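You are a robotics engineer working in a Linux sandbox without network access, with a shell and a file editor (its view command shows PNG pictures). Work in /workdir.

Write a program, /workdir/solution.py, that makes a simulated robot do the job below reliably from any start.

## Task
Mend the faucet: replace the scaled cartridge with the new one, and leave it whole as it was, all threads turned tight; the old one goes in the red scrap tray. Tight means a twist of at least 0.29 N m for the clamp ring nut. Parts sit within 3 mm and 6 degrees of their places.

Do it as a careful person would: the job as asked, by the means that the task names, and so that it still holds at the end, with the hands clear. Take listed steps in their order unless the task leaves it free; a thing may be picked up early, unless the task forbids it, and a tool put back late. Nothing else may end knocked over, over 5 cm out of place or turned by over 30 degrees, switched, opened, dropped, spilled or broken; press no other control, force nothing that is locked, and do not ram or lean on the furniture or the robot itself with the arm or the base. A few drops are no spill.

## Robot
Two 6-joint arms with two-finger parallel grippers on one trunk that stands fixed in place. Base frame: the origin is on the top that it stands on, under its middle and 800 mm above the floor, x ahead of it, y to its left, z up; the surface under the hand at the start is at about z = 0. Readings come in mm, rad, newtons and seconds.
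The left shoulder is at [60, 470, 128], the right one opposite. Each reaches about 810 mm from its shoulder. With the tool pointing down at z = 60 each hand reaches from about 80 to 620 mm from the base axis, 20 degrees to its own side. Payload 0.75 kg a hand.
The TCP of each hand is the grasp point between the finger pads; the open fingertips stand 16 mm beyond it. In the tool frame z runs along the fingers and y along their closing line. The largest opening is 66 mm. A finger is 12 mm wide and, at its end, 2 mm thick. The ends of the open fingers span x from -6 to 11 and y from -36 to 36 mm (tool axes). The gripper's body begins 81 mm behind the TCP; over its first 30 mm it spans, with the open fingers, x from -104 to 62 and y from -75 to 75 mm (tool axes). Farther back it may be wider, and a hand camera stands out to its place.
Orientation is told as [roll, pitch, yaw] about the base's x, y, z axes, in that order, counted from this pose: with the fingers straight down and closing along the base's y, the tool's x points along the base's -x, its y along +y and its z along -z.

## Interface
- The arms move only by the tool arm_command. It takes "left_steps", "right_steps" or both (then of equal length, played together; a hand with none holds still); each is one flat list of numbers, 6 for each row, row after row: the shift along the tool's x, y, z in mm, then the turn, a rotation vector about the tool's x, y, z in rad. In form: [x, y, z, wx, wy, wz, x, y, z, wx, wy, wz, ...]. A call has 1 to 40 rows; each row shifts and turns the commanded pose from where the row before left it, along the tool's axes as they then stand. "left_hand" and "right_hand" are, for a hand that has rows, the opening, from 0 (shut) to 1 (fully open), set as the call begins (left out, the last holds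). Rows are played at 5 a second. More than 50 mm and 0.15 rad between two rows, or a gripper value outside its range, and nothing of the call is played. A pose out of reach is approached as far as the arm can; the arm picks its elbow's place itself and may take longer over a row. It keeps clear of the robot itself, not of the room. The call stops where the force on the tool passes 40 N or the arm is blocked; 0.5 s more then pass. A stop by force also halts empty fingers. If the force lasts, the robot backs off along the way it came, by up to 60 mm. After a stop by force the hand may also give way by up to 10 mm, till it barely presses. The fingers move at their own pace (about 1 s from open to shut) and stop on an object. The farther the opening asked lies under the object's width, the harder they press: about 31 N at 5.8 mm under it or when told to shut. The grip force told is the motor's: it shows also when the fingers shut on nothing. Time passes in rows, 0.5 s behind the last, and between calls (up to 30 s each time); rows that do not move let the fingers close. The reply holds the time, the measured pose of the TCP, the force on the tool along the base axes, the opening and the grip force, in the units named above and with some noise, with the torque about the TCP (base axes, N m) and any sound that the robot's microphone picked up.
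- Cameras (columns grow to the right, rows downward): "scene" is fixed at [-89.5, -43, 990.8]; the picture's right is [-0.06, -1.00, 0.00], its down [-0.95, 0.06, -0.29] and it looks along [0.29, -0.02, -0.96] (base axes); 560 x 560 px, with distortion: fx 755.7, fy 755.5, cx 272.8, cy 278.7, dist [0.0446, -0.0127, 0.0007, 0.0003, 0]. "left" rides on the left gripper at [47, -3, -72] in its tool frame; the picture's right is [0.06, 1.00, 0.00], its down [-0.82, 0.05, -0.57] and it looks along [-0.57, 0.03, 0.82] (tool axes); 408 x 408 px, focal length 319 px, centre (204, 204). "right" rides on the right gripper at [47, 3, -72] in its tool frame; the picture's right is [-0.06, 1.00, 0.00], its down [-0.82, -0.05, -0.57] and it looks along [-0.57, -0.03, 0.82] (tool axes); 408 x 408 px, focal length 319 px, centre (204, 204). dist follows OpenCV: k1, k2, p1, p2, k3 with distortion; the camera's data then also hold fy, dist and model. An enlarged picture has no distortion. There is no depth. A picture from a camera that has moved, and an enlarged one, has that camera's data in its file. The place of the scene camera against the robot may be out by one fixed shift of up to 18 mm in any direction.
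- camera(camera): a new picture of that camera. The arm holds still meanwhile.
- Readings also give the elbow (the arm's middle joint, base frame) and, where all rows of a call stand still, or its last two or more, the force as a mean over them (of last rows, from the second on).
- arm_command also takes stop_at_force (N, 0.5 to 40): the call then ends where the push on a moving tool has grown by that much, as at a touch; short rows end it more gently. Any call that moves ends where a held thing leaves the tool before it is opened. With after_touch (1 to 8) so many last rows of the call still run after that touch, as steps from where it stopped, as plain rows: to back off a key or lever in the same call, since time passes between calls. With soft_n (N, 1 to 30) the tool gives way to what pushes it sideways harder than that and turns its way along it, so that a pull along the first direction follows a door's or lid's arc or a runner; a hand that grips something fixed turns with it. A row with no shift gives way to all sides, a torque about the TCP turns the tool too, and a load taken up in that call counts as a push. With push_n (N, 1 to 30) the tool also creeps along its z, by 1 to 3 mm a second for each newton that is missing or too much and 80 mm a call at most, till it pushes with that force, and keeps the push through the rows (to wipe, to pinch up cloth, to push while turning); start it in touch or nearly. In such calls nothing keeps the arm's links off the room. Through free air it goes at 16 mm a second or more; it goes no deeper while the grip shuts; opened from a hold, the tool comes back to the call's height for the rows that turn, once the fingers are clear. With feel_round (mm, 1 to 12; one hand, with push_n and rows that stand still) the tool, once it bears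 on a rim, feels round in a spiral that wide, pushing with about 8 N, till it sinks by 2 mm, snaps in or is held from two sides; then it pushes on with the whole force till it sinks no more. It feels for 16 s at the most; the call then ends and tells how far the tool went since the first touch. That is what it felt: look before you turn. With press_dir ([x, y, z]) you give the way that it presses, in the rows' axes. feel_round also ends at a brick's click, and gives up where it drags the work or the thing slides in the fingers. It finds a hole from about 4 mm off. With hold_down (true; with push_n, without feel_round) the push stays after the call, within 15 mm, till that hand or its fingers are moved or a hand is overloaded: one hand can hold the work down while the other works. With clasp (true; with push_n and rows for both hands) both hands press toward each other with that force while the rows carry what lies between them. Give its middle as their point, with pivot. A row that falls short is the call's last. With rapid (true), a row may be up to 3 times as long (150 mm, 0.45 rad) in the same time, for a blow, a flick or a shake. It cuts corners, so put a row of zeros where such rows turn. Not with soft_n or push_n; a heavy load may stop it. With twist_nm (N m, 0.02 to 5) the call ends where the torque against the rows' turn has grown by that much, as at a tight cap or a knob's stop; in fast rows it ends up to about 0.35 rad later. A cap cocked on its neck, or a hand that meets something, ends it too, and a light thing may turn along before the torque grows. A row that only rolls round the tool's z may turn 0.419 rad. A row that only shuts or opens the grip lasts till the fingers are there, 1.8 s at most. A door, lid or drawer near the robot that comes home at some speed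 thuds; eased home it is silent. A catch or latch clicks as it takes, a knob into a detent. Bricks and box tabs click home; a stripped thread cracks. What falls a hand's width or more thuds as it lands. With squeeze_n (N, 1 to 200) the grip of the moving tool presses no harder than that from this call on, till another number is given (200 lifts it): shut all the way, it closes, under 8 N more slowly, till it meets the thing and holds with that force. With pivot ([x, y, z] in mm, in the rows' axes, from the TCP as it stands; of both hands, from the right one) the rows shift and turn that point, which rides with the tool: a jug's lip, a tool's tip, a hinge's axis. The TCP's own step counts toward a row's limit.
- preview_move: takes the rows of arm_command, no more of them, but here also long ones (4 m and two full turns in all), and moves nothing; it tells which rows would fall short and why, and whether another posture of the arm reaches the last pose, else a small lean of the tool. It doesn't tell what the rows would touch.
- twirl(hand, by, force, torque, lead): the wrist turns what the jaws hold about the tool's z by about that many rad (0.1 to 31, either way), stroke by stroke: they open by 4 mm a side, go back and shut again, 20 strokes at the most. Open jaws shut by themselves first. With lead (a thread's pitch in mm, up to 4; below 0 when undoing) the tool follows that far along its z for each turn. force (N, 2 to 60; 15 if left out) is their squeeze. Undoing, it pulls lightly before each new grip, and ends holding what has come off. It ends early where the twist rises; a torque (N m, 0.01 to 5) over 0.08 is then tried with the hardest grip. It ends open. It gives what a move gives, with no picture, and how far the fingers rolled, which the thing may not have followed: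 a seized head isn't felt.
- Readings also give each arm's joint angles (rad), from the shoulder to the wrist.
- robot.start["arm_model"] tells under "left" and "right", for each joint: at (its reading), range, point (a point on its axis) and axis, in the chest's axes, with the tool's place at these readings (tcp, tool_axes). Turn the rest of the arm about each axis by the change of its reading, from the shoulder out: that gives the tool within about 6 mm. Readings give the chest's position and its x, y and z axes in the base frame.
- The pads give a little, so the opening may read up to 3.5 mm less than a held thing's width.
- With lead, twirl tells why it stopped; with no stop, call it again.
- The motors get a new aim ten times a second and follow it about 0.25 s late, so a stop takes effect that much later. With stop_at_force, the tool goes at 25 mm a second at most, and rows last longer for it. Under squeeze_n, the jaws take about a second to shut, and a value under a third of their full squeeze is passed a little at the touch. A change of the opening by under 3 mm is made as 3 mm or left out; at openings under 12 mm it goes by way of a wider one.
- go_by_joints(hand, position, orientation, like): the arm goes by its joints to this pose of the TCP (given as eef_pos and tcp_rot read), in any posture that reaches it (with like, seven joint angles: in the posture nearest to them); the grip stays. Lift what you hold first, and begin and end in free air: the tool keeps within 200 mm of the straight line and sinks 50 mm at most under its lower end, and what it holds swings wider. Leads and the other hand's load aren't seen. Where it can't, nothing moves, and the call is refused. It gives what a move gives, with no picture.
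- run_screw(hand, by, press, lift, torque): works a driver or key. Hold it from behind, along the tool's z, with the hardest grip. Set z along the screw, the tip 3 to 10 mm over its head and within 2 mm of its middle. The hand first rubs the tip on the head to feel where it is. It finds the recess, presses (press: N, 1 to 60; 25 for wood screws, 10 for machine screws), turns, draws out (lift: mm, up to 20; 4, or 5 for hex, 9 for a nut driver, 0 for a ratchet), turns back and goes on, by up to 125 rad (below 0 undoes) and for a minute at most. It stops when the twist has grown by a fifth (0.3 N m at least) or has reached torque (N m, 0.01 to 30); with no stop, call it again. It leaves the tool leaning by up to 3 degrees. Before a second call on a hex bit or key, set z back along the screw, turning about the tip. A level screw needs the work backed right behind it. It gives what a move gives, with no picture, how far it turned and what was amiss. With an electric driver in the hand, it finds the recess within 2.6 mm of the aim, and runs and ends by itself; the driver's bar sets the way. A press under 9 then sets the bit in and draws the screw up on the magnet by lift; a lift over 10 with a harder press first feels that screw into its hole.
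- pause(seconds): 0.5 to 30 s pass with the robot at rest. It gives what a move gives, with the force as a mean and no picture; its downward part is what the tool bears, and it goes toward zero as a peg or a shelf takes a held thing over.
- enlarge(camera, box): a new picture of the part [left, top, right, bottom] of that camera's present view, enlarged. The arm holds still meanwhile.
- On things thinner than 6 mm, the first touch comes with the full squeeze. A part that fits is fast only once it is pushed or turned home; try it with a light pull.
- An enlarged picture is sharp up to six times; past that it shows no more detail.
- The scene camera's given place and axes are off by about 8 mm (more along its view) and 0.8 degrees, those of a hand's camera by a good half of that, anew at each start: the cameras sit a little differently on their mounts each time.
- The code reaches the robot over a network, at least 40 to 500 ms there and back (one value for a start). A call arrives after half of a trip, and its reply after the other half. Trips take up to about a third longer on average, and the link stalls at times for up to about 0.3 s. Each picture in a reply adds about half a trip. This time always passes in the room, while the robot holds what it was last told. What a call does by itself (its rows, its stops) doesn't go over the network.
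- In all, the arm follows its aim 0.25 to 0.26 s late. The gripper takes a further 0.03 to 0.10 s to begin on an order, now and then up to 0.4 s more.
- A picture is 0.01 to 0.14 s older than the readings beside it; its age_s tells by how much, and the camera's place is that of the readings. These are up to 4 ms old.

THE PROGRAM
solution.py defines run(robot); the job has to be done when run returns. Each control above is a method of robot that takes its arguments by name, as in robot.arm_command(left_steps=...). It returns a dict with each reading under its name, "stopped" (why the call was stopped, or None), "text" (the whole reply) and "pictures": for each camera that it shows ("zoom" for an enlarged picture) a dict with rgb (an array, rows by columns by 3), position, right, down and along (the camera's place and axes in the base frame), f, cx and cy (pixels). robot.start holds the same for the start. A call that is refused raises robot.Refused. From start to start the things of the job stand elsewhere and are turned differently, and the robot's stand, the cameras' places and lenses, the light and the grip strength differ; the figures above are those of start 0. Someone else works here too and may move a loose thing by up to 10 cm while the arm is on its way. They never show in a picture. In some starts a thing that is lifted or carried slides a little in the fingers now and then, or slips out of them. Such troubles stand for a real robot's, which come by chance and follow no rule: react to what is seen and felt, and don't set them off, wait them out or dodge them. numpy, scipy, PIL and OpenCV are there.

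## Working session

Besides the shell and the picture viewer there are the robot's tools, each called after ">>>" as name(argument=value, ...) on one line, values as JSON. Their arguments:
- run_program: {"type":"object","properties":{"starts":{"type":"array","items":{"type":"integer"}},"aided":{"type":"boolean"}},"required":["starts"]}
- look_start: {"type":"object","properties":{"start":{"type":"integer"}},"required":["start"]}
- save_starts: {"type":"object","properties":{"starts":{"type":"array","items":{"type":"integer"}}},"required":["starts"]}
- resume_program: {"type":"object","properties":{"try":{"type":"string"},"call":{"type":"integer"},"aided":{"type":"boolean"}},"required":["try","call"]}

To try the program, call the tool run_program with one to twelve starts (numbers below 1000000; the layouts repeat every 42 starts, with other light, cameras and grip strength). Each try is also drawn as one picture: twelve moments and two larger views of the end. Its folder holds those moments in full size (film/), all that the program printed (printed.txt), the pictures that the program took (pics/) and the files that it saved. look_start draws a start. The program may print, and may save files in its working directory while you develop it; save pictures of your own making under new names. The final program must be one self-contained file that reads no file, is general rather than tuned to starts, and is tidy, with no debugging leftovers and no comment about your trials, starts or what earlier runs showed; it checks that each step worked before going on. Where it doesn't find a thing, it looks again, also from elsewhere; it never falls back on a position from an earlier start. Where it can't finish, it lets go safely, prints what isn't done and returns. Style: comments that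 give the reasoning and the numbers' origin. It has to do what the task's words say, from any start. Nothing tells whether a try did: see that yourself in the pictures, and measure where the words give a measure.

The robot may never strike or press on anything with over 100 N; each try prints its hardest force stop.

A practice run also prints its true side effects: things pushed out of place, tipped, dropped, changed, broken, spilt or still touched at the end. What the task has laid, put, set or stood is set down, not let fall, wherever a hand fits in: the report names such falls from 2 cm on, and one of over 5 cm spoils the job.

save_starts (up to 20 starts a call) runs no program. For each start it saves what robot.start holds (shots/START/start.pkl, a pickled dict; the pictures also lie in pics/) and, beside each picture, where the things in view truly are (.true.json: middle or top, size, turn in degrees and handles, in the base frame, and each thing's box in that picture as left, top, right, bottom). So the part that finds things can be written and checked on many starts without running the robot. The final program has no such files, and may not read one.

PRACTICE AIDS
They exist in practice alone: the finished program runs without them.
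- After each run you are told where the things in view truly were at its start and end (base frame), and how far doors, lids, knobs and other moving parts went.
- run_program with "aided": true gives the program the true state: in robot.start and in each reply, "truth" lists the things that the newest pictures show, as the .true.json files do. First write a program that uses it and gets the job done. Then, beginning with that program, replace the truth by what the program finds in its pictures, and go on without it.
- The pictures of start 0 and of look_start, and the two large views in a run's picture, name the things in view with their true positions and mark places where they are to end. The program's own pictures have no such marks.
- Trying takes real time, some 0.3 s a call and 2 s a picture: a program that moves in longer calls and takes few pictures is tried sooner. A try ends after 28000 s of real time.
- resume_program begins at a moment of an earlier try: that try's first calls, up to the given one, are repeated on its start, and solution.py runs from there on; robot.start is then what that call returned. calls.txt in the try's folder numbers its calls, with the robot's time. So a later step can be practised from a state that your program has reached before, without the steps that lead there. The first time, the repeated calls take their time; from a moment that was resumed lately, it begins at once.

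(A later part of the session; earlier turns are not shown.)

```bash
cd /workdir; cat dev/src/40_model.py dev/src/50_arm.py
```

```text
# ---------------------------------------------------------------------------------------------
# Where a hand truly is
# ---------------------------------------------------------------------------------------------

JOINTS = [0, 1, 3, 4, 5, 6]         # of the seven that are told, the third is a dummy
FULL_OPENING = 66.0
# Corners of an open finger's outline as its camera sees it (tool frame, the finger at +y): back
# of the outer edge, outer tip, near and far corner of the tip, back of the far edge.
FINGER = np.array([[13.26, 42.85, -6], [8.31, 35.0, 16], [8.31, 33.41, 16], [-1.81, 33.41, 16],
                   [-8.84, 34.43, -14]])


def finger_corners(sign, opening):
    return (FINGER + [0, (opening - FULL_OPENING) / 2, 0]) * [1, sign, 1]


def finger_edges():
    """Points and tangents along the outline of both open fingers."""
    points, tangents = [], []
    for sign in (-1, 1):
        corners = finger_corners(sign, FULL_OPENING)
        for a, b, count, margin in ((0, 1, 14, 0.06), (2, 3, 8, 0.15), (3, 4, 18, 0.06)):
            points.append(corners[a] + np.linspace(margin, 1 - margin, count)[:, None] * (corners[b] - corners[a]))
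            tangents.append(np.tile(unit(corners[b] - corners[a]) * sign, (count, 1)))
    return np.vstack(points), np.vstack(tangents)


class Chain:
    """The arm's geometry as the robot tells it, in the base frame."""

    def __init__(self, start, side):
        told = start["arm_model"][side]
        chest = pose(np.array(start["chest axes"]).T, start["chest position"])
        self.home = np.array(told["at"])[JOINTS]
        self.limits = np.array(told["range"])[JOINTS]
        self.points = apply(chest, np.array(told["point"])[JOINTS])
        self.axes = unit(np.array(told["axis"])[JOINTS] @ chest[:3, :3].T)
        self.tool = chest @ pose(Rotation.from_matrix(np.array(told["tool_axes"]).T).as_matrix(), told["tcp"])
        self.shoulder = self.points[1]

    def links(self, q):
        """The tool's pose, and a point and the direction of each joint's axis."""
        frame, points, axes = np.eye(4), np.zeros((6, 3)), np.zeros((6, 3))
        for i in range(6):
            points[i], axes[i] = frame[:3, :3] @ self.points[i] + frame[:3, 3], frame[:3, :3] @ self.axes[i]
            spin = turn(self.axes[i] * (q[i] - self.home[i]))
            frame = frame @ pose(spin, self.points[i] - spin @ self.points[i])
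        return frame @ self.tool, points, axes

    def forward(self, q):
        return self.links(q)[0]

    def jacobian(self, q):
        tool, points, axes = self.links(q)
        return np.vstack([np.cross(axes, tool[:3, 3] - points).T, axes.T])

    def inverse(self, goal, q):
        """The joints for a pose, in the posture of q; None where it is out of reach."""
        q = np.array(q, float)
        for _ in range(60):
            tool, points, axes = self.links(q)
            step = np.linalg.lstsq(np.vstack([np.cross(axes, tool[:3, 3] - points).T, axes.T]),
                                   gap(goal, tool), rcond=None)[0]
            largest = np.abs(step).max()
            q += step * min(1.0, 0.25 / (largest + 1e-12))
            if largest < 1e-5:
                return q
        return None

    def weight_torques(self, q):
        """N m at each joint from rough link masses; sag and flex both grow with it."""
        tool, points, axes = self.links(q)
        masses = ((0.8, (points[1] + points[2]) / 2, 1), (0.8, (points[2] + points[4]) / 2, 2),
                  (0.9, apply(tool, [-10, 0, -115]), 5))
        torques = np.zeros(6)
        for mass, place, last in masses:
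            lever = place - points[:last + 1]
            torques[:last + 1] += 0.00981 * mass * (axes[:last + 1, 1] * lever[:, 0] - axes[:last + 1, 0] * lever[:, 1])
        return torques


class View:
    """A hand camera's picture, with the joint readings that it was taken at."""

    def __init__(self, picture, q, opening, covers):
        self.picture, self.q, self.opening, self.covers = picture, q, opening, covers
        self.edges = None
        self.slack = np.zeros(6)        # what the arm's model leaves unexplained in this one view


class Calibration:
    """Maps joint readings to the true poses of the tool and its camera in the bench frame.

    The readings are off by a fixed angle at each joint and by a little flex, and the camera sits
    some mm off its mount. All of it is fitted to the board's edges and the fingers' outline."""

    OFFSETS, MOUNT, BENCH, FLEX = slice(0, 6), slice(6, 12), slice(12, 16), slice(16, 18)
    SPREAD = np.r_[0.02, 0.02, 0.02, 0.05, 0.04, 0.05, 6, 6, 8, 0.01, 0.01, 0.01, 25, 25, 3, 0.03, 0.0015, 0.008]
    SLACK = np.array([0.25, 0.25, 0.25, 0.001, 0.001, 0.001])

    def __init__(self, chain, mount, bench):
        self.chain, self.told_mount, self.told_bench = chain, mount, bench
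        self.x = np.zeros(len(self.SPREAD))
        self.views, self.fingers = [], None

    def offsets(self, q, x=None):
        x = self.x if x is None else x
        offsets = x[self.OFFSETS].copy()
        offsets[[1, 4]] += x[self.FLEX] * (self.chain.weight_torques(q)[[1, 4]] - [7.0, 0.0])
        return offsets

    def bench(self, x=None):
        dx, dy, dz, yaw = (self.x if x is None else x)[self.BENCH]
        return self.told_bench @ flat_pose(dx, dy, yaw, dz)

    def mount(self, x=None):
        return nudged(self.told_mount, (self.x if x is None else x)[self.MOUNT])

    def tool(self, q, x=None):
        return inv(self.bench(x)) @ self.chain.forward(q + self.offsets(q, x))

    def camera(self, q, x=None):
        return self.tool(q, x) @ self.mount(x)

    def readings_for(self, tool, near):
        """The readings at which the tool truly has this pose; None where it is out of reach."""
        q = self.chain.inverse(self.bench() @ tool, near + self.offsets(near))
        return None if q is None else q - self.offsets(q)

    def place(self, view):
        """Gives a view its camera's pose and marks what the fingers hide in it."""
        picture = view.picture
        picture.pose = nudged(self.camera(view.q), view.slack)
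        picture.hidden[:] = 0
        for sign in (-1, 1):
            back, outer, near, far, root = picture.project(finger_corners(sign, view.opening), self.mount())
            outline = np.array([outer + 600 * unit(back - outer), outer, near, far, far + 600 * unit(root - far)])
            cv2.fillConvexPoly(picture.hidden, np.clip(outline, -9000, 9000).astype(np.int32), 1)
        picture.hidden = cv2.dilate(picture.hidden, np.ones((9 if self.fingers else 41,) * 2, np.uint8))

    def find_fingers(self):
        """The fingers stay put from view to view, so the mean of the views shows them alone."""
        views = [view for view in self.views if view.opening > FULL_OPENING - 1]
        picture = views[0].picture
        mean = np.mean([view.picture.rgb[..., 2] for view in views], 0)
        points, tangents = finger_edges()
        mount = self.mount()
        normals = picture.normals(points, tangents, mount)[1]
        if self.fingers is None:
            span = np.arange(-24, 24.1, 1.5)
            shifts = np.stack(np.meshgrid(span[3:-3], span[3:-3], span), -1).reshape(-1, 3) @ mount[:3, :3].T
            pixels, shade = picture.project(points - shifts[:, None], mount), blur(np.log(mean + 5), 2)
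            contrast = (sample(shade, pixels + 4 * normals) - sample(shade, pixels - 4 * normals)).mean(1)
            self.x[6:9] += shifts[contrast.argmax()]
        pixels = picture.project(points, self.mount())
        steps = np.arange(-7, 7.01, 0.25)
        profile = cv2.blur(sample(mean, pixels[:, None] + steps[None, :, None] * normals[:, None]), (5, 1))
        rise = np.maximum(profile[:, 4:] - profile[:, :-4], 0)
        rise = np.maximum(rise - 0.5 * rise.max(1, keepdims=True), 1e-6)
        self.fingers = (picture, points, pixels + (rise @ steps[2:-2] / rise.sum(1))[:, None] * normals, normals)

    def fit(self, tolerance, rounds=3):
        """Gauss-Newton over all views, with each view's own slack eliminated."""
        probes = np.diag(self.SPREAD * 1e-3)
        for _ in range(rounds):
            matrix, pull, parts = np.diag(self.SPREAD ** -2.0), -self.x / self.SPREAD ** 2, []
            for view in self.views:
                camera = self.camera(view.q)
                by_x = np.array([gap(self.camera(view.q, self.x + p), camera) / p.sum() for p in probes]).T
                errors, slopes = edge_errors(view.picture, nudged(camera, view.slack), *view.edges)
                weights = 2 / max(1.0, tolerance) ** 2 / (1 + (errors / tolerance) ** 2)
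                own = (slopes.T * weights) @ slopes
                own_pull = own @ view.slack - (slopes.T * weights) @ errors
                soften = inv(np.eye(6) + own * self.SLACK ** 2)
                matrix += by_x.T @ soften @ own @ by_x
                pull += by_x.T @ soften @ own_pull
                parts.append((view, by_x, own, own_pull))
            if self.fingers:
                errors, slopes = edge_errors(self.fingers[0], self.mount(), *self.fingers[1:])
                weights = 1 / (1 + errors ** 2)
                matrix[self.MOUNT, self.MOUNT] += (slopes.T * weights) @ slopes
                pull[self.MOUNT] -= (slopes.T * weights) @ errors
            step = np.linalg.solve(matrix, pull)
            self.x += step
            for view, by_x, own, own_pull in parts:
                view.slack = np.linalg.solve(own + np.diag(self.SLACK ** -2.0), own_pull - own @ by_x @ step)
        for view in self.views:
            self.place(view)

    def refine(self, reaches, views=None):
        for reach in reaches:
            for view in self.views if views is None else views:
                self.place(view)
                view.edges = board_edges(view.picture, reach, view.covers)
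            self.fit(max(0.4, 0.15 * reach), 2)

    def add_rough(self, view):
        """Takes in a view while the model is still rough."""
        self.place(view)
        picture = view.picture
        spread = np.array([25, 25, 12, 0.06, 0.06, 0.06]) * (0.5 if self.views else 1.0)
        rough_align(picture, view.covers, spread)
        align(picture, view.covers, spread, (14, 8))
        view.edges = board_edges(picture, 6, view.covers)
        self.views.append(view)
        for tolerance in (30, 8, 3):
            self.fit(tolerance, 2)

    def misfit(self):
        """The share of all edge points that the model misses by over a pixel."""
        errors = np.concatenate([edge_errors(view.picture, self.camera(view.q), *view.edges)[0] for view in self.views])
        return np.mean(np.abs(errors) > 1.2) if len(errors) > 400 else 1.0




# ---------------------------------------------------------------------------------------------
# Moving a soft arm
# ---------------------------------------------------------------------------------------------

def hand_shape(opening):
    """Balls (x, y, z, radius) that take in the hand: fingers, rail, both cameras and the wrist."""
    finger = np.array([[3, 1, 11, 5], [3, 2, 2, 8], [3, 5, -12, 12], [-6, 8, -32, 14], [12, 8, -32, 14],
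                       [-16, 11, -56, 16], [16, 11, -56, 16], [0, 11, -72, 18]]) + [0, opening / 2, 0, 0]
    rail = [[x, y, -98, 17] for x in (-12, 12) for y in range(-60, 61, 20)]
    cameras = [[48, 0, -86, 17]] + [[x, y, z, 20] for x, z in ((-75, -106), (-106, -116)) for y in (-12, 12)]
    wrist = [[-10, 0, z, 48] for z in (-150, -200)]
    return np.vstack([finger, finger * [1, -1, 1, 1], rail, cameras, wrist])


def loaded_shape(opening, part, grasp):
    return np.vstack([hand_shape(opening), np.c_[apply(grasp, part.bulk), np.zeros(len(part.bulk))]])


class Arm:
    """One arm, steered joint by joint, so that sag, friction and pushes can be allowed for.

    A joint is a spring between its aim and where it is. It trails the aim by its sag plus a band
    of friction in the direction of travel, and presses by whatever the aim lies beyond that."""

    STIFFNESS = np.array([60.0, 130.0, 100.0, 10.0, 37.0, 10.0])        # N m / rad
    SAG = np.array([0, -2.5, -2.5, 0, 0, 0]) * 1e-3                     # rad per N m of weight
    BAND = np.array([4.5, 11.5, 8.5, 3, 2.5, 5]) * 1e-3                 # rad
    REACH = 600             # shoulder to wrist; the arm is straight at 606

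    def __init__(self, robot, side):
        self.robot, self.side = robot, side
        self.sign = 1 if side == "left" else -1
        self.chain = Chain(robot.start, side)
        self.load = self.grasp = self.width = None      # the part in hand, its pose in the tool's frame
        self.sounds = ""
        self.read(robot.start)
        self.mount = inv(self.chain.forward(self.q)) @ Picture(robot.start["pictures"][side]).pose
        self.model = None
        self.aim, self.commanded = self.q.copy(), self.chain.forward(self.q)
        self.way = np.zeros(6)                  # the direction in which each joint was last driven
        self.parked = False

    def read(self, reply):
        told = pose(Rotation.from_euler("xyz", reply[self.side + "_tcp_rot"]).as_matrix() @ TOOL_DOWN,
                    reply[self.side + "_eef_pos"])
        joints = np.array(reply[self.side + "_joint angles"])[JOINTS]
        self.q = self.chain.inverse(told, joints)       # the pose is told more finely than the joints
        if self.q is None:
            self.q = joints
        self.opening = reply[self.side + "_width"]
        self.force = np.array(reply[self.side + "_contact_force"])
        self.twist = reply[self.side + "_moment"][2]
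        self.sounds += str(reply.get("heard") or "")
        if self.load is not None:
            self.load.pose = self.tool() @ self.grasp

    def roll(self):
        """The last joint's angle, counted anticlockwise from above; the arms are mirror images."""
        return self.sign * self.q[5]

    def tool(self):
        return self.model.tool(self.q)

    def shape(self):
        return hand_shape(self.opening) if self.load is None else loaded_shape(self.opening, self.load, self.grasp)

    def effort(self, q):
        """A price for a posture: the arm is at its best unstretched and with the tool upright."""
        tool, points, _ = self.chain.links(q)
        lean = math.pi - tilt_of(tool)
        return 4 * lean + 0.3 * abs(q[5]) + max(0.0, norm(points[4] - self.chain.shoulder) - 480) / 70 + 0.2 * self.parked

    def solve(self, tool, near=None, spare=0.0):
        """The joint readings for a true pose, or None unless it is reached with `spare` mm left."""
        wrist = apply(self.model.bench() @ tool, [0, 0, -200])
        if norm(wrist - self.chain.shoulder) > self.REACH - spare:
            return None
        if near is None:        # start from a posture that faces the goal, with the elbow up
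            x, y = (wrist - self.chain.shoulder)[:2]
            near = np.array([math.atan2(y, x) * self.chain.axes[0, 2], 0.2, 1.5, 0.0, 1.4, 0.0])
            now = self.chain.forward(near)
            near[5] = self.chain.links(near)[2][5] @ turn_vector((self.model.bench() @ tool @ inv(now))[:3, :3])
        q = self.model.readings_for(tool, near)
        if q is None:
            return None
        q[5] = wrap(q[5])
        room = np.r_[q - self.chain.limits[:, 0], self.chain.limits[:, 1] - q, 1.5 - abs(q[3]), q[4] - 0.2]
        return q if room.min() > 0.04 + spare / 150 else None       # the last two keep off the wrist's flip

    def lag(self, q, way):
        return self.SAG * self.chain.weight_torques(q) + self.BAND * way

    def jump(self, told):
        """Goes to a pose as the robot reads it. This also makes the commanded pose known."""
        angles = Rotation.from_matrix(told[:3, :3] @ TOOL_DOWN).as_euler("xyz")
        self.read(self.robot.go_by_joints(hand=self.side, position=told[:3, 3].tolist(), orientation=angles.tolist()))
        self.aim, self.commanded = self.chain.inverse(told, self.q), told

    def play(self, aims, **options):
        """Drives the joints' aims through a list."""
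        rows, reached, last, commanded = [], [], self.aim, self.commanded
        for aim in aims:
            step = gap(self.chain.forward(aim), self.chain.forward(last))
            count = int(max(norm(step[:3]) / 42, norm(step[3:]) / 0.135, abs(aim[5] - last[5]) / 0.135)) + 1
            for share in np.arange(1, count + 1) / count:
                between = last + share * (aim - last)
                row = inv(commanded) @ self.chain.forward(between)
                # The robot keeps a row to 0.1 mm and 0.01 degrees; the next row makes up the rest.
                shift, spin = row[:3, 3].round(1), np.radians(np.degrees(turn_vector(row[:3, :3])).round(2))
                commanded = commanded @ pose(turn(spin), shift)
                rows.append(np.r_[shift, spin])
                reached.append((between, commanded))
            last = aim
        self.parked = False
        for first in range(0, len(rows), 40):
            reply = self.robot.arm_command(**{self.side + "_steps": np.ravel(rows[first:first + 40]).tolist()}, **options)
            self.read(reply)
            self.aim, self.commanded = reached[first:first + 40][-1]
            if reply["stopped"]:        # the robot now holds the arm where it is
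                self.way = np.zeros(6)
                self.aim = self.q + self.lag(self.q, self.way)
                self.commanded = self.chain.forward(self.aim)
            if self.load is not None and self.opening < self.width - 4:
                part, self.load = self.load, None
                part.lost = True
                raise Mishap("the %s slipped out of the fingers" % part.name)
            if reply["stopped"]:
                raise Mishap("the %s arm was stopped: %s" % (self.side, reply["stopped"]))

    def follow(self, path, extra=0.0):
        """Drives the joints themselves along a list of angles."""
        aims, last = [], self.q
        for q in path:
            self.way = np.where(np.abs(q - last) > 0.0012, np.sign(q - last), self.way)
            aims.append(q + self.lag(q, self.way) + extra)
            last = q
        self.play(aims + aims[-1:] * 2)

    def line(self, start, goal, q, stride=15.0, spare=0.0):
        """Joint angles along the short, straight way between two true poses; None if out of reach."""
        step, path = gap(goal, start), []
        count = int(max(norm(step[:3]) / stride, norm(step[3:]) / 0.12)) + 1
        for share in np.arange(1, count + 1) / count:
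            q = self.solve(nudged(start, share * step), q, spare)
            if q is None:
                return None
            path.append(q)
        return path

    def move(self, goal, stride=15.0):
        path = self.line(self.tool(), goal, self.q, stride)
        if path is None:
            raise Mishap("a pose is out of the %s arm's reach" % self.side)
        self.follow(path)

    def trim(self, goal, point):
        """Puts a point of the tool over its goal with the wrist alone, which has little friction."""
        tool = self.tool()
        slopes = self.chain.jacobian(self.q + self.model.offsets(self.q))[:, 3:]
        spin = self.model.bench()[:3, :3].T @ slopes[3:]
        shift = self.model.bench()[:3, :3].T @ slopes[:3] + np.cross(spin.T, tool[:3, :3] @ point).T
        miss = np.r_[(apply(goal, point) - apply(tool, point))[:2], gap(goal, tool)[3:] @ tool[:3, 2]]
        step = np.r_[0, 0, 0, np.linalg.lstsq(np.vstack([shift[:2], tool[:3, 2] @ spin]), miss, rcond=0.001)[0]]
        step = np.clip(step, -0.03, 0.03) * (np.abs(step) > [1, 1, 1, 0.0015, 0.0015, 0.008])
        way = np.where(step != 0, np.sign(step), self.way)
        aim = self.aim + 0.6 * (step + self.BAND * (way - self.way))
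        self.way = way
        self.play([aim] * 2)

    def settle(self, goal, point=PAD, within=0.8):
        """Closes in on a pose until a point of the tool is over its place within so many mm."""
        q = self.solve(goal, self.q)
        if q is None:
            raise Mishap("a pose is out of the %s arm's reach" % self.side)
        self.way[:3] = 0        # aims in the middle of the bands, so that the big joints do not creep
        self.play([np.r_[(q + self.lag(q, self.way))[:3], self.aim[3:]]] * 2)
        for _ in range(5):
            tool = self.tool()
            if norm((apply(goal, point) - apply(tool, point))[:2]) < within and abs(gap(goal, tool)[5]) < 0.02:
                break
            self.trim(goal, point)

    def relax(self):
        """Takes off whatever the arm presses with."""
        self.way = np.zeros(6)
        self.play([self.q + self.lag(self.q, self.way)] * 2)

    def give(self, force):
        """How far the aims must lead for the tool to push up with this force (N)."""
        return self.chain.jacobian(self.q)[2] * force * 1e-3 / self.STIFFNESS

    def slide(self, goal, most, stride=4.0, until=None):
        """Goes straight up or down to a pose in short steps, pushing harder where it sticks.

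        Returns whether it got there, or heard the sound `until`, with no more than `most` N."""
        height, force, self.sounds = self.tool()[2, 3], 0.0, ""
        sense = np.sign(goal[2, 3] - height)
        for _ in range(60):
            left = sense * (goal[2, 3] - height)
            if left < 1.0 or (until and until in self.sounds):
                return True
            ahead = shifted(goal, z=-sense * max(0.0, left - stride))
            q, further = self.solve(ahead, self.q), self.solve(shifted(ahead, z=-1), self.q)
            if q is None or further is None:
                raise Mishap("a pose is out of the %s arm's reach" % self.side)
            self.way = np.clip(sense * (q - further) / 0.0005, -1, 1)
            self.play([q + self.lag(q, self.way) + self.give(sense * force)] * 2)
            gained, height = sense * (self.tool()[2, 3] - height), self.tool()[2, 3]
            if gained > 0.7:
                force = max(0.0, force - 0.4 * max(0.0, gained - 2))        # the arm gives 0.4 N / mm
            elif until and until in self.sounds:
                return True
            elif force >= most or abs(self.force[2]) > 31:                  # the robot stops at 40 N
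                break
            else:
                force = min(most, force + 1.5 + 0.15 * force)
        return False

    def feel(self, goal):
        """Circles and twists a little while bearing down, so that a part on a rim finds its way in."""
        level, path = shifted(goal, z=self.tool()[2, 3] - goal[2, 3]), []
        for angle in np.linspace(0, 4 * math.pi, 25)[1:]:
            size = math.sin(angle / 4)
            step = size * np.array([2.2 * math.cos(angle), 2.2 * math.sin(angle), 0, 0, 0, 0.15 * math.sin(1.5 * angle)])
            path.append(self.solve(nudged(level, step), self.q))
        self.follow([q for q in path if q is not None], self.give(-4.0))

    def wait(self):
        self.read(self.robot.pause(seconds=0.5))
        return self

    def hold(self, part, grasp):
        self.load, self.grasp, self.width = part, grasp, self.opening
        part.pose = self.tool() @ grasp

    def grip(self, opening):
        self.load = None
        self.play([self.aim] * 2, **{self.side + "_hand": opening / FULL_OPENING})

    def view(self, covers=()):
        view = View(Picture(self.robot.camera(camera=self.side)["pictures"][self.side]), self.q, self.opening, covers)
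        self.model.place(view)
        return view
```

```bash
cd /workdir; cat dev/src/37_matching.py; cat dev/h2.py; cat dev/drops.py; cat dev/mk.sh dev/build.py dev/tr.sh dev/ed.py
```

```text
# ---------------------------------------------------------------------------------------------
# Finding a thing by its edges. Chrome has no colour of its own, and glare changes the others'.
# ---------------------------------------------------------------------------------------------

SLANTS = 12                                 # edges are sorted by their direction
CUBE = 24.0                                 # a search takes in cubes of this size, in steps of 4 mm
CELLS = box(*[np.arange(-10, 11, 4)] * 3)

# quality is the share of a thing's edges that show, beyond chance. weight also grows with their
# length, and so prefers the pose that explains the most.
Match = collections.namedtuple("Match", "weight quality pose")
FAIR, GOOD = 0.28, 0.38


class Sight:
    """The edges in a picture, with the bodies that may hide a thing that is looked for."""

    def __init__(self, picture, bodies):
        self.picture, self.bodies, self.spreads = picture, bodies, {}
        image = blur(np.log(picture.rgb + 60), 0.8)         # the 60 evens out the grain of dark parts
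        dx, dy = (cv2.Sobel(image, -1, *order, scale=1 / 8) for order in ((1, 0), (0, 1)))
        level, skew = blur((dx * dx - dy * dy).sum(2), 0.7), blur(2 * (dx * dy).sum(2), 0.7)
        strength, angle = np.hypot(level, skew) ** 0.5, np.arctan2(skew, level) / 2
        slopes = ((2e4 * strength * along(angle)).astype(np.int16) for along in (np.cos, np.sin))
        ridges = (cv2.Canny(*slopes, 1, 1, L2gradient=True) > 0) & (picture.hidden == 0)
        strength = ridges * ramp(strength / max(np.percentile(strength, 30), GRAIN), T0, T1)
        self.lines = np.array([strength * ramp(np.cos(2 * (angle - math.pi * i / SLANTS)), A0, A1)
                               for i in range(SLANTS)], np.float32)

    def spread(self, reach):
        """For each slant, how much more of its edges than of the others' lies within reach pixels."""
        reach = max(1, round(reach))
        if reach not in self.spreads:
            disc = cv2.getStructuringElement(cv2.MORPH_ELLIPSE, (2 * reach + 1,) * 2)
            layers = np.array([blur(cv2.dilate(lines, disc), reach / 2) for lines in self.lines])
            self.spreads[reach] = layers - layers.mean(0)
        return self.spreads[reach]

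    def trace(self, points, steps):
        """The pixels, normals and slants of pieces of edge, and their lengths across the view."""
        picture = self.picture
        pixels = picture.project(points)
        normals = (picture.project(points + steps) - pixels)[..., ::-1] * [-1, 1]
        slants = np.rint(np.arctan2(normals[..., 1], normals[..., 0]) / math.pi * SLANTS).astype(int) % SLANTS
        return pixels, unit(normals), slants, norm(normals, axis=-1) * picture.depth(points) / picture.f

    def shown(self, thing, where):
        """The points of a thing's edges that the picture should show, and their trace."""
        picture, eye = self.picture, self.picture.pose[:3, 3]
        points, steps = (thing.edges(apply(inv(where), eye)) @ where[:3, :3].T).transpose(1, 0, 2)
        points = points + where[:3, 3]
        pixels = picture.project(points)
        keep = picture.inside(pixels) & (picture.lookup(picture.hidden, pixels) == 0) & (picture.depth(points) > 20)
        for body in self.bodies:
            keep &= ~body.hides(points, eye)
        return points[keep], *self.trace(points[keep], steps[keep])

    def read(self, layers, slants, pixels):
        size = self.picture.size
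        if len(slants) == 0:
            return np.zeros(pixels.shape[:2])
        return sample(layers.reshape(-1, size), np.clip(pixels, 0, size - 1) + slants[:, None, None] * [0, size])
GRAIN, T0, T1, A0, A1, COST = 0.004, 2.0, 6.0, 0.55, 0.9, 0.2


def judge(thing, sights, where):
    found, expected = 0.0, 60.0         # the 60 mm keep a mere sliver from counting as a good match
    for sight in sights:
        _, pixels, normals, slants, lengths = sight.shown(thing, where)
        scale = sight.picture.f / max(sight.picture.depth(apply(where, thing.middle)), 60)      # pixels per mm
        # Edges that fall on one another, as those of a ring seen edge-on do, count once.
        apart = pixels[:, None] - pixels
        across, alike = np.abs((apart * normals).sum(2)) < max(1.5, 0.7 * scale), np.abs(normals @ normals.T) > 0.9
        shares = ramp(norm(apart, axis=2) / scale, 4, 2) * across * alike
        lengths = lengths / np.maximum(shares @ lengths / 6, 1)
        found += lengths @ sight.read(sight.spread(0.6 * scale), slants, pixels[:, None])[:, 0]
        expected += lengths.sum()
    return Match(found - COST * expected, found / expected, where)


def best(matches):
    return max(matches, key=lambda match: match.weight, default=Match(0.0, 0.0, None))


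ANY_WAY = np.diag([5, 5, 5, 0.2, 0.2, 0.2])     # freedoms: rows of nudges, each of its likely size
ON_THE_FLAT = ANY_WAY[[0, 1, 5]]


def fit_pose(thing, sights, start, freedoms=ANY_WAY, reaches=(5, 4, 3, 2, 1.5, 1, 1)):
    """Moves a thing along its freedoms, drawing each of its edges to the nearest like one."""
    to_middle = pose(np.eye(3), thing.middle)
    amounts, where = np.zeros(len(freedoms)), start
    for reach in reaches:
        matrix, pull, middle = np.eye(len(amounts)), -amounts, apply(where, thing.middle)
        for sight in sights:
            picture = sight.picture
            points, pixels, normals, slants, lengths = sight.shown(thing, where)
            span = max(1.5, reach * picture.f / max(picture.depth(middle), 60))
            steps = np.arange(-round(3 * span), round(3 * span) + 1) / 2
            profile = sight.read(sight.lines, slants, pixels[:, None] + steps[:, None] * normals[:, None])
            profile *= np.exp(-(steps / span) ** 2)
            profile *= np.abs(steps - steps[profile.argmax(1), None]) < 1.1
            misses, weights = profile @ steps / (profile.sum(1) + 1e-9), profile.max(1) * lengths / span ** 2
            push = -edge_errors(picture, picture.pose, points, pixels, normals)[1][:, :3]
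            slopes = np.c_[push, np.cross(points - middle, push)] @ freedoms.T
            matrix += (slopes.T * weights) @ slopes
            pull = pull + (slopes.T * weights) @ misses
        amounts = amounts + np.linalg.solve(matrix, pull)
        where = nudged(start @ to_middle, amounts @ freedoms) @ inv(to_middle)
    return judge(thing, sights, where)


def hunt(part, sights, cubes):
    """Rough poses of a part, best first, with its lowest point in one of the cubes.

    Each attitude is sketched once for a cube's middle, and the sketch is slid over the picture."""
    attitudes, found = part.attitudes, []
    heights = -((part.corners - part.middle) @ attitudes[:, 2].T).min(0)
    for cube in cubes:
        middles, scores = cube + np.outer(heights, UP), np.zeros((len(attitudes), len(CELLS)), np.float32)
        middle = middles.mean(0)
        for sight in sights:
            picture = sight.picture
            if picture.depth(middle) < 70 or not picture.inside(picture.project(middle)):
                continue
            looks = np.einsum("ni,nij->nj", picture.pose[:3, 3] - middles, attitudes)
            sketches = part.sketches[(looks @ LOOKS.T).argmax(1)] @ attitudes.transpose(0, 2, 1)[:, None]
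            pixels, _, slants, _ = sight.trace(sketches[:, :, 0] + middles[:, None], sketches[:, :, 1])
            layers, strides = sight.spread(2 * picture.f / picture.depth(middle)), [1, picture.size]
            places = np.rint(np.clip(pixels, 0, picture.size - 1)).astype(int) @ strides + slants * picture.size ** 2
            shifts = np.rint(picture.project(middle + CELLS) - picture.project(middle)).astype(int) @ strides
            for place in places.T:
                scores += layers.take(place[:, None] + shifts, mode="wrap")
        for i in np.argsort(-scores.max(1))[:8]:
            if scores[i].max() > 0:
                place = middles[i] + CELLS[scores[i].argmax()] - attitudes[i] @ part.middle
                found.append((scores[i].max(), pose(attitudes[i], place)))
    kept = []
    for _, where in sorted(found, key=lambda item: -item[0]):
        if all(norm(step[:3]) > 10 or norm(step[3:]) > 0.45 for step in (gap(where, other) for other in kept)):
            kept.append(where)
            yield where




# ---- development harness ----
import pickle, os, time, sys, types, traceback
np.set_printoptions(precision=1, suppress=True, linewidth=220)
LOG, TRACE, SHOTS, CK = [], [], [], {}
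class Rec:
    def __init__(s, robot, n=0):
        s._r = robot; s.start = robot.start; s.Refused = robot.Refused; s.n = n; s.last = robot.start; s.truth = {}; s.fresh = {}
        for t in robot.start.get('truth') or []: s.truth[t['name']] = t
    def __getattr__(s, name):
        if name.startswith('_'): raise AttributeError(name)
        f = getattr(s._r, name)
        def g(**k):
            s.n += 1
            t0 = time.time()
            try: r = f(**k)
            except s.Refused as e: note('REFUSED', name, e); raise
            if 'clock' in r: s.last = r
            if r.get('truth'): s.fresh = {t['name']: t for t in r['truth']}; s.truth.update(s.fresh)
            LOG.append(dict(n=s.n, real=time.time() - t0, name=name, args=k, r={a: b for a, b in r.items() if a != 'pictures'}))
            if r.get('heard'): note('heard', r['heard'])
            if r.get('stopped'): note('STOPPED', r['stopped'])
            if r.get('clock', 0) > MAXCLOCK: note('ABORT clock'); raise SystemExit
            return r
        return g
    def __reduce__(s): return (dict, ())
REC = JOB = None
def note(*a):
    TRACE.append(f"{REC.n:4d} {REC.last.get('clock', 0):5.0f} " + ' '.join(str(x) for x in a))
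def P(T): return 'None' if T is None else f"{T[:3,3].round(1)} b{bearing(T)*57.3:.0f} t{tilt_of(T)*57.3:.0f}"
def TL(T): return f"{T[:3,3].round(1)} y{heading(T)*57.3:.0f} l{180-tilt_of(T)*57.3:.1f}"
NAMES = {'handle': 'faucet handle', 'scrap tray': 'red scrap tray', 'faucet': 'faucet body'}
def TR(th):
    t = REC.fresh.get(NAMES.get(th.name, th.name))
    if t is None or JOB.pole.pose is None: return ''
    o = np.round(inv(JOB.pole.pose)[:2, 3] / 50) * 50
    return f"| true c{np.array(t['centre']) - [*o, 0]} b{wrap(math.radians(t['yaw'] + 90))*57.3:.0f} t{t['tilt']} (mine c{apply(th.pose, th.middle).round(1)})"
def patch(cls, name, after=None, before=None):
    f = getattr(cls, name)
    def g(self, *a, **k):
        if before: before(self, *a, **k)
        r = f(self, *a, **k)
        if after: after(self, r, *a, **k)
        return r
    setattr(cls, name, g)
def shot(tag, p, **k):
    SHOTS.append(dict(n=REC.n, tag=tag, rgb=p.rgb.astype(np.uint8), f=p.f, centre=p.centre, cam=p.pose.copy(), hidden=p.hidden.copy(), truth=REC.fresh,
        things={t.name: (t.pose, t.lost) for t in JOB.things}, pole=JOB.pole.pose, **k))
_fit = fit_pose; LASTFIT = [None, 0]
def fit_pose(*a, **k):
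    LASTFIT[:] = r = _fit(*a, **k); return r
_bp = best_posture; SPOTQ = []
def best_posture(*a):
    r = _bp(*a); SPOTQ.append(round(float(r[1]), 2)); return r
_qo = quality_of; LASTQ = [0]
def quality_of(*a):
    LASTQ[0] = r = _qo(*a); return r
_align = align; LASTAL = [0]
def align(*a, **k):
    r = _align(*a, **k); LASTAL[0] = (len(r), int((np.abs(r[:, 0]) < 46).sum())); return r
_print = print
def print(*a):
    note('PRINT', *a); _print(f'[{REC.n}]', *a)
    CK['mishaps'] = CK.get('mishaps', 0) + ('While' in a[0])
    if CK['mishaps'] > MAXMISHAPS: raise SystemExit
def AS(a): return f"{a.side[0]} {TL(a.tool())} w{a.opening:.1f} F{a.force} M{a.twist}"
def install():
    W = Workplace
    patch(W, 'calibrate', lambda s, r, a, b: note('calib', a.side, f'misfit {a.model.misfit():.3f}', [len(v.edges[0]) for v in a.model.views], 'off', (a.model.x[:6]*1000).round(), 'mount', a.model.x[6:9], 'bench', P(a.model.bench()), 'told', P(b)))
    patch(W, 'confirm', lambda s, r, t, p: note('confirm', t.name, r, f'q{LASTFIT[1]:.2f}', P(t.pose), 'LOST' * t.lost, TR(t)), lambda s, t, p: shot('confirm ' + t.name, p))
    patch(W, 'spot', lambda s, r, t, p: note('spot', t.name, r, 'q', SPOTQ[:], SPOTQ.clear() or P(t.pose), TR(t) if t.pose is not None else ''), lambda s, t, p: shot('spot ' + t.name, p))
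    patch(W, 'confirm_faucet', lambda s, r, p: note('faucet', r, LASTAL[0], P(s.faucet.pose), TR(s.faucet)), lambda s, p: shot('faucet', p))
    patch(W, 'find_lug', lambda s, r, a: note('lug', f'q{LASTFIT[1]:.2f}', P(s.new.pose), TR(s.new)))
    def cg0(s, a, p): CK['g'] = a.load.pose; shot('grasp ' + a.load.name, p, tool=a.tool())
    patch(W, 'confirm_grasp', lambda s, r, a, p: note('grasp', a.load.name, f'q{LASTQ[0]:.2f}>{LASTFIT[1]:.2f}', 'step', gap(LASTFIT[0], CK['g']) * [1, 1, 1, 57.3, 57.3, 57.3], 'USED' * (a.load.pose is not CK['g']), TR(a.load)), cg0)
    patch(Job, 'take', lambda s, r, t, pl: note('take', t.name, r, AS(pl.arm), 'grip', REC.last[pl.arm.side + '_finger_force'], 'to', P(pl.target)))
    patch(Job, 'let_go', None, lambda s, a: note('let_go', AS(a)))
    patch(Job, 'turn_nut', lambda s, r, a, ang, lift=0: note('turn', f'{ang:.2f}', AS(a)) if abs(ang) not in (0.18, 0.58) or a.twist > 0.27 else None)
    patch(Arm, 'slide', lambda a, r, g, *k, **kw: note('slide', r, f'goal {g[2,3]:.1f}', AS(a)))
    patch(Arm, 'feel', lambda a, r, g: note('feel', AS(a)))
    patch(Arm, 'settle', lambda a, r, g, point=PAD, within=0: note('settle', (apply(a.tool(), point) - apply(g, point)).round(1), AS(a)))
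    def follow(a, r, path, extra=0.0):
        if len(path) > 3 and np.ndim(extra) == 0: note('  follow', len(path), 'miss', gap(a.tool(), a.model.tool(path[-1]))[:3], AS(a))
    patch(Arm, 'follow', follow)
    init = Job.__init__
    def make(self, robot):
        global JOB
        JOB = self
        if RESUME: self.__dict__.update(RESUME.__dict__); self.robot = robot; [setattr(a, 'robot', robot) for a in self.arms]
        else: init(self, robot); self.faucet.name = 'faucet'; self.faucet.middle = np.array([0, -25., 50])
    Job.__init__ = make
    for name in STEPS:
        def wrapstep(name=name, f=getattr(Job, name)):
            def g(self, *a):
                key = name + ''.join('_' + x.name.split()[0] for x in a)
                if RESUME and not CK.get('on'):
                    if key != CK['from']: return
                    CK['on'] = True
                elif key not in CK:
                    CK[key] = 1; _register()
                    for arm in self.arms:
                        if arm.model: arm.model.views = []; arm.model.fingers = arm.model.fingers and (1,)
                    pickle.dump((REC.n, self), open(f'ck_{key}.pkl', 'wb'))
                note('==', key)
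                if key == STOP_AT: raise SystemExit
                return f(self, *a)
            return g
        setattr(Job, name, wrapstep())
STEPS = ['set_up', 'ready_spare', 'lay_aside', 'scrap', 'put_on', 'tighten', 'finish']
def _register():
    m = types.ModuleType('lib'); m.__dict__.update(globals()); sys.modules['lib'] = m
    for v in list(globals().values()):
        if isinstance(v, type) and v.__module__ in ('<run_path>', 'solution', '__main__', 'builtins') and v.__name__ in globals() and v not in (dict, list):
            try: v.__module__ = 'lib'
            except TypeError: pass
MAXCLOCK = 1600; MAXMISHAPS = 5; RESUME = None; FROM = None; STOP_AT = None
_run = run
def run(robot):
    global REC, RESUME
    n = 0
    if FROM:
        _register(); n, RESUME = pickle.load(open(f'/workdir/runs/{FROM[0]}/ck_{FROM[1]}.pkl', 'rb')); CK['from'] = FROM[1]
    REC = Rec(robot, n); install(); t = time.process_time()
    try: _run(REC)
    except SystemExit: pass
    except Exception: note(traceback.format_exc()); _print(traceback.format_exc()[-900:])
    finally:
        note('cpu', round(time.process_time() - t))
        open('trace.txt', 'w').write('\n'.join(TRACE) + '\n'); pickle.dump(LOG, open('log.pkl', 'wb')); pickle.dump(SHOTS, open('shots.pkl', 'wb'))

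# ---- dataset of fallen parts (development only) ----
def look_around_dev(job, point, tag):
    n = 0
    for arm in sorted(job.arms, key=lambda a: norm(apply(job.pole.pose, a.chain.shoulder) - point)):
        for yaw in (2.2, 0.75, -0.75, -2.2):
            for up in (80, 115, 150, 185):
                goal = down_pose(*point + UP * up, yaw - arm.sign * math.pi / 2)
                goal = goal @ pose(np.eye(3), [0.55 * (up + 72) - 47, 0, 0])
                if arm.solve(goal, None, SPARE) is not None and job.is_clear(shifted(goal, z=-10), FULL_OPENING, job.obstacles()):
                    try: job.travel(arm, goal)
                    except Mishap: continue
                    shot(tag, arm.view().picture); n += 1
                    break
        if n >= 3: break
def drop_run(robot):
    job = Job(robot); rng = np.random.default_rng(int(abs(robot.start['left_eef_pos'][0]) * 1000 + robot.start['pictures']['scene']['rgb'].sum() % 9973))
    job.set_up(); picture = job.overhead(); shot('overhead faucet', picture)
    for thing in (job.tray, job.new):
        if not job.spot(thing, picture): job.search(thing)
    look_around_dev(job, job.new.centre(), 'stand new cartridge')
    for part in (job.handle, job.dome, job.nut, job.old, job.new):
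        try:
            if part is job.new:
                job.find_lug = lambda arm: None; job.confirm = lambda t, p: True
                plan = job.fetch(part, lambda: [job.seat_of(part)] + [job.seat_of(part) @ flat_pose(0, 0, y) for y in TURNS])
                goal = shifted(plan.target, z=45) @ inv(plan.arm.grasp)
            else:
                tg = (lambda: [flat_pose(*job.tray.pose[:2, 3], 0, 13)]) if part is job.old else (lambda: itertools.chain([HANDLE_AT_REST] * (part is job.handle), job.spots(part, np.eye(4))))
                plan = job.fetch(part, tg); goal = shifted(plan.target, z=14) @ inv(plan.arm.grasp)
            arm = plan.arm; path = job.way(arm, goal)
            dist = np.array([norm((arm.model.tool(q) @ arm.grasp)[:2, 3]) for q in path])
            want = rng.uniform(22 if part is not job.new and part is not job.old else 0, 105)
            k = int(np.abs(dist - want).argmin()) + 1
            arm.follow(path[:k]); shot('grasp ' + part.name, arm.view().picture, tool=arm.tool())
            note('DROP', part.name, P(part.pose))
            arm.load = None; part.lost = True
            arm.play([q + arm.lag(q, arm.way) for q in (path[k:k + 3] or path[-1:] * 2)], **{arm.side + '_hand': 1.0})
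        except Mishap as e:
            note('MISHAP', e); job.recover()
            if not part.lost: continue
            if part in job.mounted: job.mounted.remove(part)
        arm = [a for a in job.arms if not a.parked][0]
        try: arm.move(shifted(arm.tool(), z=max(0, 190 - arm.tool()[2, 3])))
        except Mishap: pass
        name = NAMES.get(part.name, part.name); REC.truth.pop(name, None)
        shot('after ' + part.name, arm.view().picture)
        for i, picture in enumerate(job.survey(part.pose[:3, 3], True)):
            shot('survey ' + part.name, picture)
            if i >= 2 and name in REC.truth: break
        t = REC.truth.get(name)
        if t is None: note('GONE', part.name); continue
        c = np.array(t['centre']) - [*np.round(inv(job.pole.pose)[:2, 3] / 50) * 50, 0]
        note('FELL', part.name, c, t['yaw'], t['tilt'], t['foot_top_z'])
        look_around_dev(job, c + np.r_[rng.normal(0, 5, 2), 0], 'look ' + part.name)
        if norm(c[:2]) < 45 and c[2] > 70 and part is not job.new:
            note('ON FAUCET')
            if part is not job.old: job.mounted[:] = []; break
    for arm in job.arms: job.park(arm)
_run = drop_run; MAXCLOCK = 1300; STEPS = []
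#!/bin/bash
# mk.sh [run checkpoint [stop]] : build with harness
cd /workdir
echo "" > dev/cfg.py
if [ -n "$1" ] && [ "$1" != "-" ]; then echo "FROM=('$1','$2')" >> dev/cfg.py; python3 - <<P
import sys,pickle; sys.path.insert(0,'dev'); import lib
print('resume at call', pickle.load(open('runs/$1/ck_$2.pkl','rb'))[0])
P
fi
if [ -n "$3" ]; then echo "STOP_AT='$3'" >> dev/cfg.py; fi
python3 dev/build.py dev/h2.py dev/cfg.py && python3 -c "import solution" && date
import sys,glob
src=''.join(open(f).read() for f in sorted(glob.glob('/workdir/dev/src/*.py')))
open('/workdir/dev/lib.py','w').write(src)
if len(sys.argv)>1: src+='\n'+''.join(open(f).read()+'\n' for f in sys.argv[1:])
open('/workdir/solution.py','w').write(src.rstrip()+'\n')
#!/bin/bash
# tr.sh run from to [all]
awk -v a=$2 -v b=$3 '$1>=a && $1<=b' /workdir/runs/$1/trace.txt | { if [ -z "$4" ]; then grep -v -e '  follow' -e ' turn ' -e ' settle ' -e let_go -e 'faucet True'; else cat; fi; } | cut -c1-215
def sub(name, old, new, count=1):
    import glob
    path=glob.glob(f'/workdir/dev/src/{name}*')[0] if not name.endswith('.py') else '/workdir/dev/'+name
    s=open(path).read()
    assert old in s, (path, old)
    open(path,'w').write(s.replace(old,new,count))
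```

```bash
cd /workdir; cat dev/dry.py; cat dev/q.py; sed -n 1,40p dev/src/30_board.py
```

```text
"""Kinematic dry run of the whole job: perfect arms and perception."""
import sys,pickle,json,time; sys.path.insert(0,'/workdir/dev')
import lib
from lib import *
np.set_printoptions(precision=0,suppress=True,linewidth=200)
class Refused(Exception): pass
class R:
    Refused=Refused
def layout(s):
    d={}
    for cam in ('scene','left','right'):
        for t in json.load(open(f'/workdir/shots/{s}/pics/000_{cam}.true.json'))['things']: d.setdefault(t['name'],t)
    f=np.array(d['dome cover']['centre'][:2]); n=d['new cartridge']
    c=np.array(n['centre'])-[*f,0]; yaw=math.radians(n['yaw']+90)
    return f,c,yaw,n['tilt']
def dry(s,verbose=False,mover=None):
    f,c,yaw,tilt=layout(s); r=R(); r.start=pickle.load(open(f'/workdir/shots/{s}/start.pkl','rb'))
    out=[]; rows=[0]
    def play(a,aims,**k):
        for aim in aims:
            rows[0]+=int(max(norm(gap(a.chain.forward(aim),a.chain.forward(a.aim))[:3])/42,abs(aim-a.aim).max()/.135))+1; a.aim=aim
        rows[0]+=3
        a.q=a.aim.copy(); a.parked=False; a.twist=0.15
        h=k.get(a.side+'_hand')
        if h is not None: a.opening=h*66 if h else a.expect
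        if a.load is not None: a.load.pose=a.tool()@a.grasp
    def jump(a,T): a.q=a.aim=a.chain.inverse(T,a.q)
    def slide(a,goal,most,stride=4,until=None):
        down=goal[2,3]<a.tool()[2,3]
        if down: goal=shifted(goal,z=7); a.sounds='snap'
        a.move(goal); return not down
    class V: picture=None
    Arm.play,Arm.jump,Arm.slide,Arm.lag,Arm.view,Arm.wait=play,jump,slide,(lambda a,q,w:0*q),(lambda a,c=():V),(lambda a:a)
    Arm.give=lambda a,f:0.0
    J=Job(r); J.nut_rise=J.nut_yaw=J.nut_turned=0.
    def set_up():
        for a in J.arms: J.park(a); a.model=Calibration(a.chain,a.mount,flat_pose(*f))
        J.pole.pose=inv(flat_pose(*f))
        for a in J.arms:
            for x,y,z,yw in VIEWPOINTS:
                J.travel(a,first(g for g in (down_pose(x,a.sign*(y+d),z,a.sign*(yw-math.pi/2)) for d in range(0,400,20)) if a.solve(g,None,SPARE) is not None))
        J.tray.pose,J.tray.lost=flat_pose(100,-230,0,9),False
        if tilt>45:
            T=flat_pose(0,0,yaw+math.pi/2+math.pi/2*0)@J.new.postures[1]
            T=flat_pose(0,0,yaw+math.pi/2*0+math.pi/2*1)@J.new.postures[1]
            T=shifted(T,*(c-apply(T,J.new.middle))[:2])
        else: T=flat_pose(*c[:2],yaw,9)
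        J.new.pose,J.new.lost=T,False
    def confirm(t,p):
        if mover and mover.get(t.name) is not None and t not in J.mounted and not J.holder(t) and moved.get(t.name):
            t.pose=mover.pop(t.name)(J,t); return False
        moved[t.name]=True
        return True
    moved={'new cartridge':True,'scrap tray':True}
    J.overhead=lambda:[J.park(a) for a in J.arms]; J.confirm=confirm; J.confirm_faucet=lambda p:True; J.confirm_grasp=lambda a,p:None
    def lug(a): J.new.pose=J.new.pose.copy()
    J.find_lug=lug
    take=J.take
    def take2(part,plan):
        plan.arm.expect=plan.width; T=part.pose@plan.grasp; G=plan.target@plan.grasp
        out.append(f"{part.name.split()[0]}:{plan.arm.side[0]}{180-tilt_of(T)*57.3:.0f}/{180-tilt_of(G)*57.3:.0f}{plan.target[:2,3]}{'L'*lies(plan.target)}")
        return take(part,plan)
    J.take=take2
    tn=J.turn_nut
    def tn2(a,ang,lift=0):
        g=tn(a,ang,lift)
        if J.nut_turned>19: a.twist=0.7
        a.wait=lambda:a
        return g
    J.turn_nut=tn2
    steps=[set_up,J.ready_spare]+[lambda p=p:J.lay_aside(p) for p in (J.handle,J.dome,J.nut)]+[J.scrap,lambda:J.put_on(J.new),lambda:J.put_on(J.nut),J.tighten,lambda:J.put_on(J.dome),lambda:J.put_on(J.handle),J.finish]
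    t=time.time(); lib.print=lambda *a:None
    try:
        for i,st in enumerate(steps): st()
        res='ok'
    except Mishap as e: res=f'FAIL {i} {e}'
    print(s,f,res,f'{time.time()-t:.0f}s sim {rows[0]/5:.0f}',' '.join(out) if verbose or res!='ok' else '',flush=True)
    return J
if __name__=='__main__':
    for s in sys.argv[1:]: dry(int(s),True)
"""offline tests of the new matcher"""
import sys,pickle,glob,time; sys.path.insert(0,'/workdir/dev')
import lib
from lib import *
np.set_printoptions(precision=1,suppress=True,linewidth=200)
NAMES = {'handle': 'faucet handle', 'scrap tray': 'red scrap tray', 'faucet': 'faucet body'}
def grid(ims,cols,out='/workdir/dev/a.png'):
    ims=list(ims); h=max(i.shape[0] for i in ims); w=max(i.shape[1] for i in ims)
    ims=[cv2.copyMakeBorder(i,0,h-i.shape[0],0,w-i.shape[1],cv2.BORDER_CONSTANT) for i in ims]
    while len(ims)%cols: ims.append(np.zeros_like(ims[0]))
    cv2.imwrite(out,np.vstack([np.hstack(ims[i:i+cols]) for i in range(0,len(ims),cols)]))
_W=None
def world(shot):
    global _W
    if _W is None:
        old=lib.Arm; lib.Arm=lambda *a:None; _W=Job(None); lib.Arm=old; _W.faucet.name='faucet'; _W.arms=[]
    for t in _W.things: t.pose,t.lost=shot['things'][t.name]
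    _W.pole.pose=shot['pole']
    _W.mounted=[p for p in (_W.old,_W.new,_W.nut,_W.dome,_W.handle) if not p.lost and norm((p.pose-_W.seat_of(p))[:3,3])<5]
    return _W
def named(W,n): return [t for t in W.things if t.name==n][0]
def pic(s):
    p=Picture(dict(f=s['f'],rgb=s['rgb'],cx=s['centre'][0]+.5,cy=s['centre'][1]+.5,right=s['cam'][:3,0],down=s['cam'][:3,1],along=s['cam'][:3,2],position=s['cam'][:3,3]))
    p.hidden=s['hidden'].copy(); return p
def shots(run): return pickle.load(open(f'/workdir/runs/{run}/shots.pkl','rb'))
def truth(s,nm):
    t=s['truth'].get(NAMES.get(nm,nm))
    return t and dict(t,c=np.array(t['centre'])-[*np.round(inv(s['pole'])[:2,3]/50)*50,0])
def cases():
    for r in sorted(glob.glob('/workdir/runs/031_start*')):
        S=pickle.load(open(r+'/shots.pkl','rb')); groups={}
        for s in S:
            if s['tag'].startswith(('look','stand')): groups.setdefault(s['tag'],[]).append(s)
        for tag,g in groups.items():
            nm=tag.split(' ',1)[1]; t=[x for x in (truth(s,nm) for s in g) if x]
            if t and (r[-3:],tag)!=('104','look dome cover'): yield r.split('start')[1],tag,nm,g,t[0],S
def show(s,c,pairs,mm=100,size=200,txt='',gain=1.5):
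    p=pic(s); M=np.array([[size/p.size,0,0],[0,size/p.size,0.]])
    if c is not None:
        px=p.project(c); k=size/(mm*p.f/p.depth(c)); M=np.array([[k,0,size/2-k*px[0]],[0,k,size/2-k*px[1]]])
    im=cv2.warpAffine(np.clip(s['rgb'][...,::-1]*gain,0,255).astype(np.uint8),M,(size,size),flags=cv2.INTER_CUBIC)
    for (th,T),col in zip(pairs,[(0,255,0),(0,0,255),(0,255,255)]*3):
        if T is None: continue
        for q in p.project(apply(T,th.edges(apply(inv(T),p.pose[:3,3]))[:,0]))@M[:,:2].T+M[:,2]: cv2.circle(im,tuple(np.rint(np.clip(q,-999,999)*16).astype(int)),10,col,-1,cv2.LINE_AA,4)
    cv2.putText(im,txt,(2,11),0,0.4,(0,255,255)); return im
# ---------------------------------------------------------------------------------------------
# The work board and the faucet's base plate: the gauge that every camera is set by
# ---------------------------------------------------------------------------------------------

# Sizes as measured in pictures from many sides.
BOARD_X, BOARD_Y, BOARD_TOP = (-95.0, 175.0), (-300.0, 280.0), 9.0
PLATE_X, PLATE_Y, PLATE_TOP = (-49.9, 49.9), (-104.9, 54.8), 23.0
BOARD = box(BOARD_X, BOARD_Y, (0, BOARD_TOP))
TABLE = box((-260, 200), (-420, 420), [0])      # as far as a thing from the board can get
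PLATE = box(PLATE_X, PLATE_Y, (BOARD_TOP, PLATE_TOP))
BODY = [cylinder(32, PLATE_TOP, 27), cylinder(27.5, PLATE_TOP, 84), cylinder(21.5, 84, 94),
        box((-15, 15), (-112, 0), (45, 72))]
WHOLE_FAUCET = BODY + [cylinder(27.5, 84, 112), cylinder(18, 112, 144), box((-11, 11), (-86, 0), (132, 149))]


def slab_edges(xs, ys, zs, rounding, eye, spacing):
    """The outline of a slab with rounded edges as seen from eye: points, tangents, outward normals."""
    parts = []
    for axis, side in ((0, 0), (0, 1), (1, 0), (1, 1)):
        out, along = np.eye(3)[axis] * (2 * side - 1), np.eye(3)[1 - axis]
        low, high = (ys, xs)[axis]
        level = (xs, ys)[axis][side]
        side_seen = (eye[axis] - level) * out[axis] > -rounding
        z = zs[0] + rounding if side_seen else zs[1] - rounding
        core = np.abs(out) * level - out * rounding + UP * z
        normal = unit(np.cross(along, eye - core))
        normal *= np.sign(normal @ out)
        points = core + normal * rounding + np.arange(low + 6, high - 5, spacing)[:, None] * along
        parts.append(np.hstack([points, np.tile(np.r_[along, normal], (len(points), 1))]))
    return np.vstack(parts)


def edges_in_view(picture, covers, with_rim):
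    """The edges of the plate and the board's rim that a picture should show, and what blocks it."""
    eye = picture.pose[:3, 3]
    rim = slab_edges(BOARD_X, BOARD_Y, (0, BOARD_TOP), 1.5, eye, 4.0)
    rim[:, 6:] *= -1
    model = np.vstack([rim, slab_edges(PLATE_X, PLATE_Y, (BOARD_TOP, PLATE_TOP), 2.0, eye, 3.0)])
    blocked = picture.outline(covers, 5) | picture.hidden
    pixels = picture.project(model[:, :3])
```

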